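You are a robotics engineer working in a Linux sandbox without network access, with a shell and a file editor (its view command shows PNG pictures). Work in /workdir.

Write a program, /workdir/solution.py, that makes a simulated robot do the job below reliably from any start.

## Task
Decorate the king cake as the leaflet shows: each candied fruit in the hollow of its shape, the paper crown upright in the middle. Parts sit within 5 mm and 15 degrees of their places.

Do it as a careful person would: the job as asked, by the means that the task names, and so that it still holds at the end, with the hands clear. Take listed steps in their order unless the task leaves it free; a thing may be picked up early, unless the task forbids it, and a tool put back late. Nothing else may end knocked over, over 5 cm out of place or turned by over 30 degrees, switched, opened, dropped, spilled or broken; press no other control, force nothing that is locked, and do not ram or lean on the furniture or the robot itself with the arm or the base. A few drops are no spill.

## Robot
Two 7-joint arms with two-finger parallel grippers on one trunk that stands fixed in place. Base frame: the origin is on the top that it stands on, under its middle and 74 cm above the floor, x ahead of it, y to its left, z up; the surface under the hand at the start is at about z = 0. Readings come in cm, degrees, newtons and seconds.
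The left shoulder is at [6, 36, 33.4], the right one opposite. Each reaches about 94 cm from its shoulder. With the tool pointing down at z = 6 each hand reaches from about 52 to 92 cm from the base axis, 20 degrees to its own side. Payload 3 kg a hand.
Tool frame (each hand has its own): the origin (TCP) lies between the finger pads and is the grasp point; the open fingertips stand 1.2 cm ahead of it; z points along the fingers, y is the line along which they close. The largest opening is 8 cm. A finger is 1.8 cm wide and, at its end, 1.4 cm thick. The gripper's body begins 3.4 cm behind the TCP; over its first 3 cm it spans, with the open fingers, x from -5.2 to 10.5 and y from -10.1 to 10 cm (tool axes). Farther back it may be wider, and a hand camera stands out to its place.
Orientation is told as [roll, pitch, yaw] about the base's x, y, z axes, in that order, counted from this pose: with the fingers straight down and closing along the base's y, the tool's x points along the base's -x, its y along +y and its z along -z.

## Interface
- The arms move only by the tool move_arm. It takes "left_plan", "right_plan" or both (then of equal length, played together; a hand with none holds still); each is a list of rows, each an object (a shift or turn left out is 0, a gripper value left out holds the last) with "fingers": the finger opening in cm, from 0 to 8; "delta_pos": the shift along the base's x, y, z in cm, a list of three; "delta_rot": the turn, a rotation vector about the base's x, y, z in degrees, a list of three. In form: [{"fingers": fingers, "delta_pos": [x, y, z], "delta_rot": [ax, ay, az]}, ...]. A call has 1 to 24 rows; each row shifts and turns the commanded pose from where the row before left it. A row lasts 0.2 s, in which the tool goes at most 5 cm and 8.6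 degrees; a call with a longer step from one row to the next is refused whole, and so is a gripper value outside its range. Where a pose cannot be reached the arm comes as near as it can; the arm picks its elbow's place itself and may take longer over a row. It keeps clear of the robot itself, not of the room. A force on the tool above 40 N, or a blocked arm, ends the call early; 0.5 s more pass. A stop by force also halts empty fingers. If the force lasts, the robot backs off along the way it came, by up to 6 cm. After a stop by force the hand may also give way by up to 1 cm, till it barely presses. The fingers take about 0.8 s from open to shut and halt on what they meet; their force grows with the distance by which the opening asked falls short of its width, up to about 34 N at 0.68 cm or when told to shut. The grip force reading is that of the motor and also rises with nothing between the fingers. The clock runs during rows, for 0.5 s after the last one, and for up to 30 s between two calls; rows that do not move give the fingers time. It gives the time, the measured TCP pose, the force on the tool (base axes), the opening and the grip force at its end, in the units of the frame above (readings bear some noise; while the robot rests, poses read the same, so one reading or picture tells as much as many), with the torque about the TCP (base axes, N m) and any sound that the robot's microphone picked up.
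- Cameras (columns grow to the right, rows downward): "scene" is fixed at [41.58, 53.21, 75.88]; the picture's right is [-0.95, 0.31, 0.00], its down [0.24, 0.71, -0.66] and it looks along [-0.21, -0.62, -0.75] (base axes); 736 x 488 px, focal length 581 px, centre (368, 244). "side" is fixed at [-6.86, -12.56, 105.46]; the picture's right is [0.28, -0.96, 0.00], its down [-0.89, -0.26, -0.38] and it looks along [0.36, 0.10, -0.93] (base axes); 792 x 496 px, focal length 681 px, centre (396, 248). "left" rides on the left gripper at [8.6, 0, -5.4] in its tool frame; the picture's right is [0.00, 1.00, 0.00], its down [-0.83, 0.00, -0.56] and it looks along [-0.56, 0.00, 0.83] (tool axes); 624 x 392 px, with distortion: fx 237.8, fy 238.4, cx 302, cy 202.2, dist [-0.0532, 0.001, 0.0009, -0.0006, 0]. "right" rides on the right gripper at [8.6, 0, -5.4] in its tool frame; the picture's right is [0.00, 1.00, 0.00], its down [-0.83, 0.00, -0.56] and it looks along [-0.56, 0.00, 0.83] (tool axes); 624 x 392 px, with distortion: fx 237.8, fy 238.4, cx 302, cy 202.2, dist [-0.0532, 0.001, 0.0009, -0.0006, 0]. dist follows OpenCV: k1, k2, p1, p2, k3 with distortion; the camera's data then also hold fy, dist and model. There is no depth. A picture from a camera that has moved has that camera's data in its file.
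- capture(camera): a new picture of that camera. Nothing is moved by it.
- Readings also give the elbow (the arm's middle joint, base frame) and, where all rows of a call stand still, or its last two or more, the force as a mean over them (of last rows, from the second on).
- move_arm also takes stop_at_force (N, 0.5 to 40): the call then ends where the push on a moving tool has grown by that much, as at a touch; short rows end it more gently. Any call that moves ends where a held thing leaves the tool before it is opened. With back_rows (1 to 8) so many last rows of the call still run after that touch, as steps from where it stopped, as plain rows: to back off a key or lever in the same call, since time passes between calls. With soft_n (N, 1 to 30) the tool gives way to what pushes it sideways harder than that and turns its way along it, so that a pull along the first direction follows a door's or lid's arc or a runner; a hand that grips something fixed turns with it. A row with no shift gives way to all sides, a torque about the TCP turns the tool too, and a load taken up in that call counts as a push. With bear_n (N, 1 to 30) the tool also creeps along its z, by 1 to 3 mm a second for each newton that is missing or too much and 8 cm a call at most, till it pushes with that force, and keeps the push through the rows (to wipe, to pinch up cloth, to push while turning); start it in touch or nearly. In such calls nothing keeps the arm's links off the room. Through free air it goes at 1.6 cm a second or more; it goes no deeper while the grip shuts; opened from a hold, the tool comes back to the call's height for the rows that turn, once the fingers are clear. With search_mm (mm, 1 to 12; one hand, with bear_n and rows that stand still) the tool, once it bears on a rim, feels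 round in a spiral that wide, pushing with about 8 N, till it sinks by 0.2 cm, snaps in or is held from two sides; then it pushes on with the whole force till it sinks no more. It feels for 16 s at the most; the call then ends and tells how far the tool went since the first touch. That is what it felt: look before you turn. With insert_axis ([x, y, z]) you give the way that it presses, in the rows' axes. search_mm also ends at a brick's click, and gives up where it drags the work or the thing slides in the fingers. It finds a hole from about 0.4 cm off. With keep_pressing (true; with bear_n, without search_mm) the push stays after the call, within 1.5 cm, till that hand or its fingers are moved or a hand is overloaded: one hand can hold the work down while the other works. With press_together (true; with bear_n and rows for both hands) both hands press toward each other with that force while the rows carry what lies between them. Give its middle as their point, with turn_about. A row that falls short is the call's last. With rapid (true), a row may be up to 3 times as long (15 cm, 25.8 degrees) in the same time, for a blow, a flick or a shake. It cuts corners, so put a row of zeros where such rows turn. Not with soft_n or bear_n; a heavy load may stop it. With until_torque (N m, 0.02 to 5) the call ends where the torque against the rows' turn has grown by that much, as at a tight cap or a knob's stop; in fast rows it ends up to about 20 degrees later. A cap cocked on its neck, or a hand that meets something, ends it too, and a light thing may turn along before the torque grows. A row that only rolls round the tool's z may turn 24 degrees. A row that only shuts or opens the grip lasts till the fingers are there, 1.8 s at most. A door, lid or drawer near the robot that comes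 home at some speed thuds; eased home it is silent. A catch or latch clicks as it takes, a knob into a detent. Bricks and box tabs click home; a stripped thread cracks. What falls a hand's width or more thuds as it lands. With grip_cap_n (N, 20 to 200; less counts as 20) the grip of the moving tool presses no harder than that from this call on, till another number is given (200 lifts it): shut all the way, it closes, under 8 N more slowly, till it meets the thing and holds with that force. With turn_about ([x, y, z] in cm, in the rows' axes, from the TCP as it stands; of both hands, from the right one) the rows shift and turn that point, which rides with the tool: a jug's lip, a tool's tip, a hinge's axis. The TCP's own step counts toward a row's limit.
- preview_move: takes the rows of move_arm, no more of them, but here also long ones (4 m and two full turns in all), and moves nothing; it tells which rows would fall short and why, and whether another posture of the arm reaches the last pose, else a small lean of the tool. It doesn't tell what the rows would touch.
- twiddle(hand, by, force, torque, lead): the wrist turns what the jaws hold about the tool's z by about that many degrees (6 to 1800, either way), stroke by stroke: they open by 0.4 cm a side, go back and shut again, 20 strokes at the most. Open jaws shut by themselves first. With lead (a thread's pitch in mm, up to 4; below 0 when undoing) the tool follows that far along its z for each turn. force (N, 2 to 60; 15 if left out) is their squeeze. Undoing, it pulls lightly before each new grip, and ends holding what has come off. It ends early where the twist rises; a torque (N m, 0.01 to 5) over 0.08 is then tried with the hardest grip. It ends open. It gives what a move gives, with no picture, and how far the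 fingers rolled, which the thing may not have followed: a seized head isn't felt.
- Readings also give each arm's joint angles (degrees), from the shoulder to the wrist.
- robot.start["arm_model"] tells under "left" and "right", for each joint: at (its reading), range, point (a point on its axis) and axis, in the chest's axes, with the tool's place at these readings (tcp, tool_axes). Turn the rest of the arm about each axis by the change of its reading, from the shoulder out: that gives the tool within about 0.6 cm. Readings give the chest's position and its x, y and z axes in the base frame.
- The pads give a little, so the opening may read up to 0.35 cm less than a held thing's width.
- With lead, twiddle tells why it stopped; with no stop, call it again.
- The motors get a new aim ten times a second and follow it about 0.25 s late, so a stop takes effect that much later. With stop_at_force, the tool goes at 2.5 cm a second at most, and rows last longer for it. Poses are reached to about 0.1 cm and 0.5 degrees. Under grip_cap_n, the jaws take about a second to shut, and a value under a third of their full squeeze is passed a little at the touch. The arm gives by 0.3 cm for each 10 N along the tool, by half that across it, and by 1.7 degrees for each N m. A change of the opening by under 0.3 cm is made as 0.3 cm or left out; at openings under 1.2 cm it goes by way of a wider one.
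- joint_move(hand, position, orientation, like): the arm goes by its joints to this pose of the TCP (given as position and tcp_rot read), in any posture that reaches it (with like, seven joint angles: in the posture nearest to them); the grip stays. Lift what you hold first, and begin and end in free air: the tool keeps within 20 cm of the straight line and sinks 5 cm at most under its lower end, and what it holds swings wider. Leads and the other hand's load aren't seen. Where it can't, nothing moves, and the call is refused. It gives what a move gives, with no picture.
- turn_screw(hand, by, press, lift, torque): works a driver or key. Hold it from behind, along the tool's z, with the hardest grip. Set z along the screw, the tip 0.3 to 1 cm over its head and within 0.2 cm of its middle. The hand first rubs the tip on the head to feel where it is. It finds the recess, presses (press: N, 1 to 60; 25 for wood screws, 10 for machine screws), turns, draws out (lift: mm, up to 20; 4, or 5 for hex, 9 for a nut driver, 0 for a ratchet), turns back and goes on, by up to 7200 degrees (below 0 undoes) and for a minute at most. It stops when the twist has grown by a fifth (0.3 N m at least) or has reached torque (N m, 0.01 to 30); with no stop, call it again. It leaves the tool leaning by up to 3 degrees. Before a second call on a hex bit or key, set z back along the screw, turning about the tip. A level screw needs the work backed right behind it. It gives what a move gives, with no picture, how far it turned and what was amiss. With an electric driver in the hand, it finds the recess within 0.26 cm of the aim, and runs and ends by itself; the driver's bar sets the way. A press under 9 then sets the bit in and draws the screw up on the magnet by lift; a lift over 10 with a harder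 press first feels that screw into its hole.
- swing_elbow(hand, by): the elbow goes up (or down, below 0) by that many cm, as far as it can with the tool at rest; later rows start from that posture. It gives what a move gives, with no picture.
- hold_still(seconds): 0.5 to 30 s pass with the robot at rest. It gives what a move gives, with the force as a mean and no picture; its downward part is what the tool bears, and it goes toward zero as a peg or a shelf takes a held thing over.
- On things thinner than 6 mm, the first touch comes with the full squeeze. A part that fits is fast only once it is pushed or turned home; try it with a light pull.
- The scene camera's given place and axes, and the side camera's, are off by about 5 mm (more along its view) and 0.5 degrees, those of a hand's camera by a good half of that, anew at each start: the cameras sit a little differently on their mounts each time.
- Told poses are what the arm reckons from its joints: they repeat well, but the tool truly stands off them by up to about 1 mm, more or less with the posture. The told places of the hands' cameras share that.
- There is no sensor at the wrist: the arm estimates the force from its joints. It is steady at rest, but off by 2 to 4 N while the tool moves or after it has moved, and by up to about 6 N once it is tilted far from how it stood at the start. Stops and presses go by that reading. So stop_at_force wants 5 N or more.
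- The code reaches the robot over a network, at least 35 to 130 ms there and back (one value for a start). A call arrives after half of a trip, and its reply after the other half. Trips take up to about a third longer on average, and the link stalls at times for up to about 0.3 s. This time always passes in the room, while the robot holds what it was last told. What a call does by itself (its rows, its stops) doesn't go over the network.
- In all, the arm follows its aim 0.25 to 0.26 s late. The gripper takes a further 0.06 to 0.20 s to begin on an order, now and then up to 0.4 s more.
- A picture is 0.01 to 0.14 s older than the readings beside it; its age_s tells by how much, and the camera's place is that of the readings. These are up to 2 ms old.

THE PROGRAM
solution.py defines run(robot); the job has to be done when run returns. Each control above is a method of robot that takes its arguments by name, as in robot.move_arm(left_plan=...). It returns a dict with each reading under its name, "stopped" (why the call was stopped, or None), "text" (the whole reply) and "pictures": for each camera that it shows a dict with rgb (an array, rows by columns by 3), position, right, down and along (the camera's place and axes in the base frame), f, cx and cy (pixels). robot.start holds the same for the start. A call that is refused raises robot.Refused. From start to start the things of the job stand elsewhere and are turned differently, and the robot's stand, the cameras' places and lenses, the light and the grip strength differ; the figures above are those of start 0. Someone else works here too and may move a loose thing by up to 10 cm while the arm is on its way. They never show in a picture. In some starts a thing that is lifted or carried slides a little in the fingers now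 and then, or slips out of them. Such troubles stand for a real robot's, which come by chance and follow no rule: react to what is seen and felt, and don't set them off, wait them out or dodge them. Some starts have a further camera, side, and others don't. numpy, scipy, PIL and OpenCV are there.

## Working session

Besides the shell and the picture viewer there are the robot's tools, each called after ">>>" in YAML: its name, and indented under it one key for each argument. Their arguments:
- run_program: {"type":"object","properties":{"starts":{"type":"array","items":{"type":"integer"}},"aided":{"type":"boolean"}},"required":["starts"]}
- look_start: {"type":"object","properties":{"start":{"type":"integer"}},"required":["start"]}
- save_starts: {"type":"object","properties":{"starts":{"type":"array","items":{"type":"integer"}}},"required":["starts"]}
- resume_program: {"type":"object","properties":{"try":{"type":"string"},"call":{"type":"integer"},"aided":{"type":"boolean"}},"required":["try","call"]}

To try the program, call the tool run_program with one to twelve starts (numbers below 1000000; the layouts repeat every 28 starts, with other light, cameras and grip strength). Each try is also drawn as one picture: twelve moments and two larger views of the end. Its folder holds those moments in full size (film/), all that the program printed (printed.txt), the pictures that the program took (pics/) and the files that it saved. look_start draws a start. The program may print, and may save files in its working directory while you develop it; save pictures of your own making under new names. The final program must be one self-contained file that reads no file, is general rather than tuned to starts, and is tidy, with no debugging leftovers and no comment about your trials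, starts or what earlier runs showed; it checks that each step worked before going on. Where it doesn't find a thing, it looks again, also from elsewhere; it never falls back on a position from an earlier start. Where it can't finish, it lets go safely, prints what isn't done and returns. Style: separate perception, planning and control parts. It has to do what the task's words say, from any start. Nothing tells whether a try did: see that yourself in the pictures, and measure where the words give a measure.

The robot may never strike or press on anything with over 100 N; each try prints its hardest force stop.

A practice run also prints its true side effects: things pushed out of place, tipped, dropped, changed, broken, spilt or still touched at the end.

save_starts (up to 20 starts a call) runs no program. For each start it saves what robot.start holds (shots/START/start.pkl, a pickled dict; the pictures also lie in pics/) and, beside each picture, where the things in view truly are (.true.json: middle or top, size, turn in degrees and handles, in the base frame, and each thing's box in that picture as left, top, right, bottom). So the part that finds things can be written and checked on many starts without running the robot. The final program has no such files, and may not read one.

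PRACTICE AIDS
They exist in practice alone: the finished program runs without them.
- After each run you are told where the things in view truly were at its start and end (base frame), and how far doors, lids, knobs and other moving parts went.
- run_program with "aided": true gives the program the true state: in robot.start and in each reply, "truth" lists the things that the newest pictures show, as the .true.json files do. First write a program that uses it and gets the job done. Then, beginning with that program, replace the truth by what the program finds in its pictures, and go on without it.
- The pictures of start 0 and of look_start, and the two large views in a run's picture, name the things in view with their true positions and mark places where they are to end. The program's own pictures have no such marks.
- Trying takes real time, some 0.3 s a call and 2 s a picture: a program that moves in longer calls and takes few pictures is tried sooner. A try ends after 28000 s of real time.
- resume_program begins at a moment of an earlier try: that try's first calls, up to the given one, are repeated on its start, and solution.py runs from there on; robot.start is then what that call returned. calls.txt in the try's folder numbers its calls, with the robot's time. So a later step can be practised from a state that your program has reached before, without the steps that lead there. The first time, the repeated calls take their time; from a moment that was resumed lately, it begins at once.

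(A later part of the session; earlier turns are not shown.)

```bash
cd /workdir && cat src/c_planning.py
```

```text
# ======================================================================================
# Planning
# ======================================================================================

HOVER = 10.6            # TCP height from which things are approached and at which they are carried
LEAN_DEGREES = (0, 10, -10, 20, -20, 30, -30, 42, -42)
HIGH_LEVEL = 36.0       # TCP height that clears everything on the table
CLUTTER_HEIGHT = 12.0
JOINT_WEIGHTS = np.array([1.5, 1.5, 1.2, 1.0, 0.6, 0.6, 0.4])
JOINT_MARGIN = np.radians(2.5)
TURN_LEVER = 20.0       # cm of shift that weigh as much as one radian of turn


class Arm:
    """Kinematics and bulk of one arm. All methods take many postures at once."""

    def __init__(self, start, hand):
        model = start["arm_model"][hand]
        axes, origin = np.array(start["chest axes"]).T, np.array(start["chest position"])
        self.zero = np.radians(model["at"])
        self.low, self.high = np.radians(model["range"]).T
        self.points = np.array(model["point"]) @ axes.T + origin
        self.axes = np.array(model["axis"]) @ axes.T
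        self.axes /= np.linalg.norm(self.axes, axis=1, keepdims=True)
        self.tcp = axes @ np.array(model["tcp"]) + origin
        self.tool = axes @ np.array(model["tool_axes"]).T
        self.cross = np.array([np.cross(np.eye(3), axis) for axis in self.axes])
        self.shoulder = self.points[1]
        self.sense = np.sign(self.axes[0, 2])

    def frames(self, q):
        """Joint points, joint axes, TCP and tool orientation."""
        change = (np.atleast_2d(q) - self.zero)[:, :, None, None]
        turns = np.eye(3) + np.sin(change) * self.cross + (1 - np.cos(change)) * (self.cross @ self.cross)
        rot, shift = np.tile(np.eye(3), (len(change), 1, 1)), 0.0
        points, axes = [], []
        for joint, point in enumerate(self.points):
            points.append(rot @ point + shift)
            axes.append(rot @ self.axes[joint])
            rot = rot @ turns[:, joint]
            shift = points[-1] - rot @ point
        return np.stack(points, 1), np.stack(axes, 1), rot @ self.tcp + shift, rot @ self.tool

    def solve(self, q, position, rot, rounds=25):
        """Postures near q that reach the poses by the least joint motion, and which of them do."""
        q = np.atleast_2d(q).copy()
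        position = np.broadcast_to(position, (len(q), 3))
        rot = np.broadcast_to(rot, (len(q), 3, 3))
        low, high = self.low + JOINT_MARGIN, self.high - JOINT_MARGIN
        busy = np.arange(len(q))
        for _ in range(rounds):
            points, axes, tcp, tool = self.frames(q[busy])
            error = np.hstack([position[busy] - tcp, TURN_LEVER * turns_between(tool, rot[busy])])
            off = np.linalg.norm(error, axis=1) > 0.03
            busy, points, axes, tcp, error = busy[off], points[off], axes[off], tcp[off], error[off]
            if not len(busy):
                break
            effect = np.concatenate([np.cross(axes, tcp[:, None] - points), TURN_LEVER * axes], 2)
            step = self._least_step(effect, error)
            stuck = ((q[busy] <= low) & (step < 0)) | ((q[busy] >= high) & (step > 0))
            step = self._least_step(effect * ~stuck[:, :, None], error)
            step *= np.minimum(1, 0.5 / np.abs(step).max(1, keepdims=True).clip(1e-9))
            q[busy] = np.clip(q[busy] + step, low, high)
        reached = np.ones(len(q), bool)
        reached[busy] = False
        return q, reached

    @staticmethod
    def _least_step(effect, error):
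        normal = effect.transpose(0, 2, 1) @ effect + 0.5 * np.eye(6)
        return (effect @ np.linalg.solve(normal, error[:, :, None]))[:, :, 0]

    def seeds(self, position, rot):
        """Rough elbow-up postures for each pose, with the elbow swung by different amounts."""
        offset = position - 15 * rot[:, :, 2] - self.shoulder
        bearing = np.arctan2(offset[:, 1], offset[:, 0])
        stretch = np.hypot(offset[:, 0], offset[:, 1])
        seeds = []
        for swing in np.radians([0, 35, -35, 75, -75]):
            q = np.zeros((len(position), 7))
            q[:, 0], q[:, 2] = self.sense * bearing - swing, swing
            q[:, 1] = np.radians(np.interp(stretch, [25, 45, 80], [-35, -5, 60]))
            q[:, 3] = np.radians(np.interp(stretch, [25, 55, 80], [165, 130, 50]))
            q[:, 5] = np.pi - q[:, 1] - q[:, 3]
            _, axes, _, tool = self.frames(q)
            roll = np.arctan2(np.sum(np.cross(tool[:, :, 1], rot[:, :, 1]) * axes[:, 6], 1),
                              np.sum(tool[:, :, 1] * rot[:, :, 1], 1))
            middle = (self.low[6] + self.high[6]) / 2
            q[:, 6] = middle + wrap(roll - middle)
            seeds.append(np.clip(q, self.low + JOINT_MARGIN, self.high - JOINT_MARGIN))
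        return np.stack(seeds, 1)

    def strain(self, q):
        """A cost that grows near the joints' ends and with a twisted upper arm or forearm."""
        room = np.degrees(np.minimum(q - self.low, self.high - q))
        return (np.clip(1 - room / 14, 0, None) ** 2).sum(1) * 3 + 0.4 * q[:, 2] ** 2 + 0.5 * q[:, 4] ** 2

    def balls(self, q):
        """Centres and radii of balls that cover the moving links, and the tool's pose."""
        points, axes, tcp, tool = self.frames(q)
        shoulder, upper, elbow, wrist = points[:, 1], points[:, 2], points[:, 3], points[:, 5]
        along = axes[:, 4] * np.sign(np.sum(axes[:, 4] * (wrist - elbow), 1, keepdims=True))
        fore, side, back = wrist - 38.4 * along, axes[:, 5], -tool[:, :, 2]
        balls = [(shoulder + 7 * axes[:, 1], 6.2), (shoulder - 7 * axes[:, 1], 6.2),
                 (0.55 * shoulder + 0.45 * upper, 6.5), (0.25 * shoulder + 0.75 * upper, 6.5),
                 (elbow + 5.5 * axes[:, 3], 6.2), (elbow - 5.5 * axes[:, 3], 6.2), (elbow, 6.5),
                 (fore + 7 * along, 6.5), (fore + 14 * along, 6.2), (fore + 20 * along + 3 * side, 5.5),
                 (fore + 26 * along + 8 * side, 4.0), (fore + 32 * along + 8.5 * side, 4.5),
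                 (wrist + 7.5 * side, 5.6), (wrist, 5.4),
                 (tcp + 25 * back, 5.0), (tcp + 19.5 * back, 5.0), (tcp + 14 * back, 4.7),
                 (tcp + 13 * back - 6 * tool[:, :, 0], 2.8)]
        return np.stack([b[0] for b in balls], 1), np.array([b[1] for b in balls]), tcp, tool


SHOULDER_BALLS = 4    # the first balls of an arm: shoulder and upper arm
UPPER_BALLS = 7       # those and the elbow
WRIST_BALLS = 7       # the last balls
HAND_CORNERS = np.array([(0, -10.1, -3.4), (0, 10.1, -3.4), (0, -10.1, -9.5), (0, 10.1, -9.5), (12, 0, -5.8)])


def hand_points(opening):
    """Points on the fingers, the gripper's body and its camera, in the tool frame."""
    inner = opening / 2
    fingers = [(x, sign * (inner + y), z)
               for z, thick in ((FINGERTIP, 1.4), (0.0, 1.7), (-1.6, 2.1))
               for y in (0, thick) for x in (-FINGER_HALF_WIDTH, 0, FINGER_HALF_WIDTH) for sign in (-1, 1)]
    underside = [(x, y, -3.4) for x in (-1.9, 0, 1.9) for y in np.linspace(-10.1, 10.1, 13)]
    flanks = [(x, y, z) for x, z in ((-3.2, -5.5), (3.0, -5.5), (-3.4, -9.5), (3.2, -9.5))
              for y in np.linspace(-10.1, 10.1, 5)]
    camera = [(x, y, z) for x, z in ((6.8, -6.2), (8.6, -4.8), (10.5, -3.6), (12.0, -5.8), (8.5, -8.5))
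              for y in (-2.3, 0, 2.3)]
    return np.array(fingers + underside + flanks + camera)


@dataclass
class Solid:
    """A box with rounded edges; with ring > 0, that box swept round its z axis."""
    centre: np.ndarray
    half: np.ndarray
    rounding: float = 0.0
    rot: np.ndarray = field(default_factory=lambda: np.eye(3))
    ring: float = 0.0
    roomy: float = 1.0      # a gap this wide counts as ample

    def distance(self, points):
        local = (points - self.centre) @ self.rot
        if self.ring:
            local[..., 0] = np.hypot(local[..., 0], local[..., 1]) - self.ring
            local[..., 1] = 0
        over = np.abs(local) - self.half
        outside = np.maximum(over, 0)
        deepest = np.maximum(np.maximum(over[..., 0], over[..., 1]), over[..., 2])
        return np.sqrt(np.einsum("...i,...i", outside, outside)) + np.minimum(deepest, 0) - self.rounding


def gaps(solids, points, radii=0.0):
    """For each set of balls, its least gap to the solids, in units of an ample gap (3 at most)."""
    middle = points.mean(1)
    spread = (np.linalg.norm(points - middle[:, None], axis=2) + radii).max(1)
    least = np.full(len(points), 3.0)
    for solid in solids:
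        near = solid.distance(middle) - spread < 3 * solid.roomy
        if near.any():
            gap = (solid.distance(points[near]) - radii).min(1) / solid.roomy
            least[near] = np.minimum(least[near], gap)
    return least


def post(start, end, radius, roomy):
    start, end = np.array(start, float), np.array(end, float)
    rot = Rotation.align_vectors([end - start], [UP])[0].as_matrix()
    return Solid((start + end) / 2, UP * np.linalg.norm(end - start) / 2, radius, rot, roomy=roomy)


def block(flat, centre, half, rounding, roomy):
    return Solid(flat.to_base(centre), np.array(half, float), rounding, turn_z(flat.yaw), roomy=roomy)


def part_solid(part):
    kind = part.kind
    if kind.is_round:
        return Solid(part.middle, np.array([kind.width / 4, 0, kind.height / 2]) - [0.4, 0, 0.4], 0.55,
                     part.rot, ring=kind.width / 4, roomy=0.6)
    half = np.array([kind.length, kind.width, kind.height]) / 2
    return Solid(part.middle, half - 0.3, 0.45, part.rot, roomy=0.6)


def room_solids(scene):
    """The walls, the leaflet, other things and the robot's middle post, each with a safety gap."""
    wide = 500.0
    solids = [Solid(np.array([-28 - wide, 0, 0]), np.full(3, wide), roomy=3),
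              Solid(np.array([0, 0, 10.5]), np.array([8.0, 2.7, 2.7]), 0.8, roomy=2),
              Solid(np.array([0, 0, 4.0]), np.array([2.5, 0, 4.0]), 0.8, ring=2.5, roomy=2),
              post((0, 0, 12), (-22, 0, 90), 4.0, 2)]
    if np.isfinite(scene.far_edge):
        solids.append(Solid(np.array([scene.far_edge + wide, 0, 0]), np.full(3, wide), 1.0, roomy=3))
    if np.isfinite(scene.right_edge):
        solids.append(Solid(np.array([0, scene.right_edge - wide, 0]), np.full(3, wide), 1.0, roomy=3))
    if np.isfinite(scene.left_edge):
        solids.append(Solid(np.array([16 + wide, scene.left_edge + wide, 0]),
                            np.array([wide, wide, CLUTTER_HEIGHT]), roomy=2))
    slope, lean = LEAFLET_HEIGHT / np.cos(LEAFLET_LEAN), turn_y(LEAFLET_LEAN)
    for leaflet in scene.leaflets:
        solids.append(Solid(leaflet.to_base(lean @ [1.5, 0, slope / 2]),
                            np.array([1.5, LEAFLET_WIDTH / 2, slope / 2]), 1.2, turn_z(leaflet.yaw) @ lean, roomy=2))
        solids.append(block(leaflet, (LEAFLET_DEPTH - 5, 0, 9), (5, LEAFLET_WIDTH / 2, 9), 1.2, 2))
    return solids


def table_solids(scene):
    """The table, the dishes and the cake: things that the fingers work close to."""
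    solids = [Solid(np.array([0, 0, -500.0]), np.full(3, 500.0), 0.1, roomy=0.15)]
    long, short = DISH_SIZE[0] / 2, DISH_SIZE[1] / 2
    for dish in scene.dishes:
        solids.append(block(dish, (0, 0, 0), (long, short, DISH_FLOOR), 0.1, 0.15))
        for side in (-1, 1):
            solids.append(block(dish, (side * (long - 0.5), 0, 0), (0.4, short, DISH_RIM - 0.1), 0.25, 0.4))
            solids.append(block(dish, (0, side * (short - 0.5), 0), (long, 0.4, DISH_RIM - 0.1), 0.25, 0.4))
    if scene.cake:
        centre, rounding = np.append(scene.cake.xy, 0), 2.75
        solids.append(Solid(centre, np.array([CAKE_HALF_WIDTH + 0.05, 0, CAKE_TOP + 0.1]) - [rounding, 0, rounding],
                            rounding, ring=HOLLOW_RING, roomy=0.3))
        solids.append(Solid(centre, np.array([PLATE_RADIUS / 2, 0, PLATE_TOP]), 0.1,
                            ring=PLATE_RADIUS / 2, roomy=0.15))
    return solids


def base_solids(arm):
    x, y, top = arm.shoulder
    return [post((x, y, 0), (x, y, 7), 8.6, 1.5), post((x, y, 10), (x, y, top), 7.0, 1.5),
            Solid(np.array([x - 7, y, 3]), np.array([8.5, 9.0, 4.0]), 1.0, roomy=1.5)]


@dataclass(frozen=True)
class Hold:
    """How a hand holds a part: across it or by its ends, the tool leaning about the closing line."""
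    hand: str
    lean_degrees: float
    by_ends: bool = False

    def span(self, kind):
        return kind.length if self.by_ends else kind.width

    def cost(self):
        return (abs(self.lean_degrees) / 14) ** 1.5 + 5.0 * self.by_ends

    def tool_in_part(self, kind, dodge):
        """The TCP and the tool's orientation in the part's frame."""
        lean, bank, skew = np.radians([self.lean_degrees, dodge.bank_degrees, dodge.skew_degrees])
        rot = turn_y(lean) @ TOOL_DOWN
        pad = rot @ [-1.1 * np.sin(lean), 0, FINGERTIP]
        low_corner = rot @ [-FINGER_HALF_WIDTH * np.sign(lean), 0, FINGERTIP]
        level = kind.grip_level - 0.25 * abs(np.sin(lean)) + 1.3 * abs(np.sin(bank))
        about = turn_z(np.pi / 2 * self.by_ends + skew)
        tcp = turn_x(bank) @ [-pad[0], 0, -low_corner[2]] + level * UP
        return about @ tcp, about @ turn_x(bank) @ rot


@dataclass(frozen=True)
class Dodge:
    """A small departure from the plain way to take a part, for where room is short."""
    cost: float = 0.0
    slack: float = 1.3      # how much wider than the part the fingers come down
    bank_degrees: float = 0.0
    skew_degrees: float = 0.0


PLAIN = (Dodge(),)
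DODGES = (Dodge(1.5, 0.7), Dodge(2.0, 1.3, 7), Dodge(2.0, 1.3, -7),
          Dodge(2.5, 1.4, 0, 18), Dodge(2.5, 1.4, 0, -18),
          *(Dodge(4.5, 1.4, bank, skew) for bank in (7, -7) for skew in (18, -18)))


@dataclass
class Reach:
    """A pose of the tool in the frame of a part or a seat, and the posture that hovers over it."""
    hold: Hold
    tcp: np.ndarray
    tool: np.ndarray
    opening: float
    posture: np.ndarray
    cost: float

    def pose(self, target):
        return target.foot + target.rot @ self.tcp, target.rot @ self.tool


@dataclass
class Transfer:
    part: Part
    seat: Part
    pick: Reach
    place: Reach

    @property
    def cost(self):
        return self.pick.hold.cost() + self.pick.cost + self.place.cost


def hover_over(position, kind):
    """The point over the given TCP position from which it is approached."""
    level = HOVER + (2.2 if kind is CROWN else 0.0)
    return position + np.maximum(level - position[..., 2:], 3.5) * UP


def release_opening(kind, span):
    return span + (0.3 if kind is CROWN else 0.6)


def gap_cost(gap):
    return np.where(gap > 0, 3 * np.clip(1 - gap / 1.5, 0, None) ** 2, np.inf)


class Planner:
    """Finds holds, postures and routes that keep clear of everything in the scene."""

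    def __init__(self, start, scene):
        self.scene = scene
        self.arms = {hand: Arm(start, hand) for hand in HANDS}
        self.mounts = {hand: camera_mount(start, hand) for hand in HANDS}
        self.rest = {}
        self.shunned = {hand: np.zeros((0, 7)) for hand in HANDS}

    # ---- clearance -------------------------------------------------------------------

    def surroundings(self, without=None):
        parts = [part_solid(part) for part in self.scene.parts if part is not without]
        bases = [solid for arm in self.arms.values() for solid in base_solids(arm)]
        return room_solids(self.scene) + table_solids(self.scene) + parts + bases

    def arm_solids(self, hand, posture):
        centres, radii, tcp, tool = self.arms[hand].balls(posture)
        solids = [Solid(centre, np.zeros(3), radius + 5.2, roomy=3) for centre, radius in zip(centres[0], radii)]
        return solids + [Solid(tcp[0] + tool[0] @ [4, 0, -4.5], np.array([7.5, 10, 5.5]), 5.2, tool[0], roomy=3)]

    @staticmethod
    def hand_gaps(solids, position, rot, points):
        return gaps(solids, position[:, None] + points @ rot.transpose(0, 2, 1))

    def arm_gaps(self, hand, q, other, points=None, without=None):
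        """Least gap of the links, and of the given tool points, with the other arm at rest."""
        centres, radii, tcp, tool = self.arms[hand].balls(q)
        rival = self.arm_solids(other_hand(hand), other) if other is not None else []
        solids = self.surroundings(without) + rival
        least = np.minimum(gaps(room_solids(self.scene) + rival, centres[:, :UPPER_BALLS], radii[:UPPER_BALLS]),
                           gaps(solids, centres[:, UPPER_BALLS:], radii[UPPER_BALLS:]))
        least = np.minimum(least, self.fold_gaps(centres, radii, tcp, tool))
        if points is None:
            return np.minimum(least, self.hand_gaps(rival, tcp, tool, HAND_CORNERS))
        return np.minimum(least, self.hand_gaps(solids, tcp, tool, points))

    @staticmethod
    def fold_gaps(centres, radii, tcp, tool):
        """Least gap of the wrist and the hand to the shoulder and upper arm of their own arm."""
        outer = np.hstack([centres[:, -WRIST_BALLS:], tcp[:, None] + HAND_CORNERS @ tool.transpose(0, 2, 1)])
        outer_radii = np.append(radii[-WRIST_BALLS:], np.zeros(len(HAND_CORNERS)))
        apart = np.linalg.norm(outer[:, :, None] - centres[:, None, :SHOULDER_BALLS], axis=3)
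        return ((apart - outer_radii[:, None] - radii[:SHOULDER_BALLS]).min((1, 2)) - 2.5) / 2

    # ---- postures --------------------------------------------------------------------

    def postures(self, hand, position, rot, other, rise=None, without=None):
        """The best posture and its cost for each pose; with rise, that at so much over the pose."""
        arm = self.arms[hand]
        seeds = arm.seeds(position, rot)
        owner = np.repeat(np.arange(len(position)), seeds.shape[1])
        q, fine = arm.solve(seeds.reshape(-1, 7), position[owner], rot[owner])
        q, owner = q[fine], owner[fine]
        cost = np.zeros(len(q))
        for share in (0.0,) if rise is None else (0.0, 0.5, 1.0):
            if share and len(q):
                q, fine = arm.solve(q, position[owner] + share * rise[owner, None] * UP, rot[owner], 8)
                q, owner, cost = q[fine], owner[fine], cost[fine]
            if len(q):
                cost = np.maximum(cost, arm.strain(q) + gap_cost(self.arm_gaps(hand, q, other, without=without)))
        cost[self.is_shunned(hand, q)] = np.inf
        best, best_cost = np.zeros((len(position), 7)), np.full(len(position), np.inf)
        for index in np.argsort(-cost):
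            best[owner[index]], best_cost[owner[index]] = q[index], cost[index]
        return best, best_cost

    def shun(self, hand, posture):
        """Keeps later plans away from a posture that the robot would not take."""
        self.shunned[hand] = np.vstack([self.shunned[hand], posture])
        if self.is_shunned(hand, self.rest[hand][None])[0]:
            self.choose_rest()

    def is_shunned(self, hand, q):
        return (np.abs(q[:, None] - self.shunned[hand]).max(2, initial=0) < 0.2).any(1)

    def choose_rest(self):
        """For each arm a raised posture on its own side, out of the other one's way."""
        for hand, side in zip(HANDS, (1, -1)):
            options = list(itertools.product(np.radians(np.arange(-10, 91, 10)), (36, 44), (0, 0.5, -0.5)))
            position = np.array([self.arms[hand].shoulder * [1, 1, 0] + heading(side * bearing) * stretch
                                 for bearing, stretch, _ in options]) + HIGH_LEVEL * UP
            rot = turn_z([side * bearing + roll * np.pi for bearing, _, roll in options]) @ TOOL_DOWN
            q, cost = self.postures(hand, position, rot, None)
            cost += gap_cost(self.hand_gaps(self.surroundings(), position, rot, hand_points(8.0)) - 0.5)
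            away = side * (position[:, 1] - self.scene.cake.xy[1])
            self.rest[hand] = q[np.argmin(cost - 0.15 * np.minimum(away, 52))]

    def viewpoints(self, hand, point, distance, slants_degrees=(5, 20, 34)):
        """Costs, bearings and postures from which the hand's camera sees the point from above, cheapest first."""
        offset, axes = self.mounts[hand]
        aim = axes @ [0, -np.sin(0.1), np.cos(0.1)]
        own_slant = np.arctan2(-aim[0], aim[2])
        bearing, slant = np.radians(list(itertools.product(range(0, 360, 30), slants_degrees))).T
        rot = turn_z(bearing) @ turn_y(own_slant - slant) @ TOOL_DOWN
        position = point - rot @ (offset + distance * aim)
        q, cost = self.postures(hand, position, rot, self.rest[other_hand(hand)])
        cost += gap_cost(self.hand_gaps(self.surroundings(), position, rot, hand_points(8.0)) - 1) + 2 * slant
        return [(cost[i], bearing[i], q[i]) for i in np.argsort(cost) if np.isfinite(cost[i])]

    # ---- holds -----------------------------------------------------------------------

    def reaches(self, target, holds, placing, without, dodges=PLAIN):
        """All clear ways to take the target, or to set a part down on it, cheapest first."""
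        kind, solids, found = target.kind, self.surroundings(without), []
        spins = np.arange(0, 360, 22.5 if kind.is_round else 180)
        for hand, by_ends, dodge in itertools.product(HANDS, (False, True), dodges):
            group = [hold for hold in holds if hold.hand == hand and hold.by_ends == by_ends]
            if not group:
                continue
            poses = [hold.tool_in_part(kind, dodge) for hold in group]
            frames = target.rot @ turn_z(np.radians(spins))
            position = target.foot + np.vstack([frames @ tcp for tcp, _ in poses])
            rot = np.vstack([frames @ tool for _, tool in poses])
            span = group[0].span(kind)
            opening = release_opening(kind, span) if placing else span + dodge.slack
            points, cost = hand_points(opening), np.full(len(position), dodge.cost)
            if placing:
                position, cost = self.lowest_clear(solids, position, rot, points, kind)
            rise = hover_over(position, kind) - position
            shares = (0.5, 1.0) if placing else (0.0, 0.5, 1.0)
            cost += gap_cost(np.min([self.hand_gaps(solids, position + share * rise, rot, points)
                                     for share in shares], 0))
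            clear = np.flatnonzero(np.isfinite(cost))
            if len(clear):
                q, strain = self.postures(hand, position[clear], rot[clear], self.rest[other_hand(hand)],
                                          rise[clear, 2], without)
                found += [Reach(group[i // len(spins)], target.rot.T @ (position[i] - target.foot),
                                target.rot.T @ rot[i], opening, posture, cost[i] + extra)
                          for i, posture, extra in zip(clear, q, strain) if np.isfinite(extra)]
        return sorted(found, key=lambda reach: reach.cost)

    def lowest_clear(self, solids, position, rot, points, kind):
        """Raises each pose till the fingers clear the cake; the part falls the rest of the way."""
        position, cost = position + 0.05 * UP, np.full(len(position), np.inf)
        for fall in np.arange(0.05, 1.3 if kind is CROWN else 1.0, 0.05):
            stuck = np.flatnonzero(np.isinf(cost))
            if not len(stuck):
                break
            clear = self.hand_gaps(solids, position[stuck], rot[stuck], points) > 0.2
            cost[stuck[clear]] = 3 * fall ** 2
            position[stuck[~clear], 2] += 0.05
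        return position, cost

    def is_clear(self, reach, part):
        """Whether the open hand still fits round the part where it is now."""
        position, rot = reach.pose(part)
        way = np.linspace(position, hover_over(position, part.kind), 4)
        return self.hand_gaps(self.surroundings(part), way, np.tile(rot, (4, 1, 1)),
                              hand_points(reach.opening)).min() > -0.2

    def transfers(self, parts, seats, postures):
        """Transfers of parts of one kind to its seats; the first is the one to begin with."""
        kind = parts[0].kind
        holds = [Hold(hand, lean, by_ends) for hand in HANDS for lean in LEAN_DEGREES
                 for by_ends in ((False,) if kind.is_round else (False, True))]
        picks = [self.reaches(part, holds, False, part) for part in parts]
        for part, found in zip(parts, picks):
            if min((reach.hold.cost() + reach.cost for reach in found), default=np.inf) > 5:
                found += self.reaches(part, holds, False, part, DODGES)
        tenants = [next((part for part in parts if part.misfit(seat)[0] < kind.length), None) for seat in seats]
        places = [self.reaches(seat, holds, True, tenant) for seat, tenant in zip(seats, tenants)]
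        table = {}
        for (i, part), (j, seat) in itertools.product(enumerate(parts), enumerate(seats)):
            options = sorted((Transfer(part, seat, pick, place) for pick in picks[i] for place in places[j]
                              if pick.hold == place.hold and tenants[j] in (None, part)), key=effort)
            by_hand = [[option for option in options if option.pick.hold.hand == hand][:3] for hand in HANDS]
            table[i, j] = sorted(sum(by_hand, []), key=effort)
        prices = np.array([[effort(table[i, j][0]) if table[i, j] else 1000 for j in range(len(seats))]
                           for i in range(len(parts))])

        def needs_other_hand(pair):
            hand = table[pair][0].pick.hold.hand
            return np.abs(postures[other_hand(hand)] - self.rest[other_hand(hand)]).max() > 0.2

        pairs = [pair for pair in zip(*linear_sum_assignment(prices)) if table[pair]]
        return [option for pair in sorted(pairs, key=needs_other_hand) for option in table[pair]]

    # ---- routes ----------------------------------------------------------------------

    def route(self, hand, start, goal, other, points):
        """Postures to pass, the goal last, so that straight joint moves keep clear; None if there are none."""
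        nodes = np.vstack([start, goal, self.detours(hand, start, goal)])
        room = self.arm_gaps(hand, nodes, other, points)
        keep = np.flatnonzero((room > 0.9) & ~self.is_shunned(hand, nodes) | (np.arange(len(nodes)) < 2))
        nodes, room = nodes[keep], np.minimum(room[keep] - 0.2 * np.abs(room[keep]) - 0.02, 0.7)
        lengths = np.linalg.norm((nodes[:, None] - nodes) * JOINT_WEIGHTS, axis=2) + 0.5
        free = set()
        for _ in range(400):
            _, before = dijkstra(lengths, indices=1, return_predecessors=True)
            if before[0] < 0:
                break
            legs = [(0, before[0])]
            while legs[-1][1] != 1:
                legs.append((legs[-1][1], before[legs[-1][1]]))
            for a, b in (leg for leg in legs if leg not in free):
                way = np.linspace(nodes[a], nodes[b], int(np.abs(nodes[b] - nodes[a]).max() / 0.04) + 3)
                if self.arm_gaps(hand, way, other, points).min() < min(room[a], room[b]):
                    lengths[a, b] = lengths[b, a] = np.inf
                    break
                free.add((a, b))
            else:
                return [stop for a, b in legs for stop in self.straight_legs(hand, nodes[a], nodes[b])]
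        return None

    def detours(self, hand, start, goal):
        """Postures over and beside the direct way."""
        arm, chance = self.arms[hand], np.random.default_rng(0)
        along = np.linspace(start, goal, 5)
        _, _, tcp, tool = arm.frames(along)
        outward = heading(np.arctan2(tcp[:, 1] - arm.shoulder[1], tcp[:, 0] - arm.shoulder[0]))
        shifts = [lift * UP + out * outward for lift in (3, 8, 16, 28) for out in (0, -8, 8)]
        q, fine = arm.solve(np.vstack([along] * len(shifts)), np.vstack([tcp + shift for shift in shifts]),
                            np.vstack([tool] * len(shifts)))
        bearings = arm.sense * np.arctan2(outward[:, 1], outward[:, 0])
        upright = [(bearing, upper, 0, elbow, 0, np.pi - upper - elbow, roll)
                   for bearing, roll in zip(bearings, along[:, 6])
                   for upper, elbow in np.radians([(-15, 135), (0, 125), (0, 100), (20, 110), (20, 80), (40, 70)])]
        q = np.vstack([q[fine], upright])
        strays = q[chance.integers(len(q), size=30)] + chance.normal(0, 0.3, (30, 7))
        return np.clip(np.vstack([q, strays]), arm.low + 2 * JOINT_MARGIN, arm.high - 2 * JOINT_MARGIN)

    def straight_legs(self, hand, start, goal):
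        """Splits a joint move till the TCP stays near a straight line and does not sag on any leg."""
        tcp = self.arms[hand].frames(np.linspace(start, goal, 12))[2]
        bulge = np.linalg.norm(tcp - np.linspace(tcp[0], tcp[-1], 12), axis=1).max()
        if bulge < 14 and tcp[:, 2].min() > tcp[[0, -1], 2].min() - 3:
            return [goal]
        middle = (start + goal) / 2
        return self.straight_legs(hand, start, middle) + self.straight_legs(hand, middle, goal)


def effort(transfer):
    """The cost of a transfer, with the joint motion that the carrying takes."""
    return transfer.cost + 0.5 * np.linalg.norm(transfer.pick.posture - transfer.place.posture)


def camera_mount(start, hand):
    """The place and the axes of a hand's camera in its tool frame."""
    position, rot = tool_pose(start, hand)
    picture = start["pictures"][hand]
    axes = np.column_stack([picture["right"], picture["down"], picture["along"]])
    return rot.T @ (picture["position"] - position), rot.T @ axes
```

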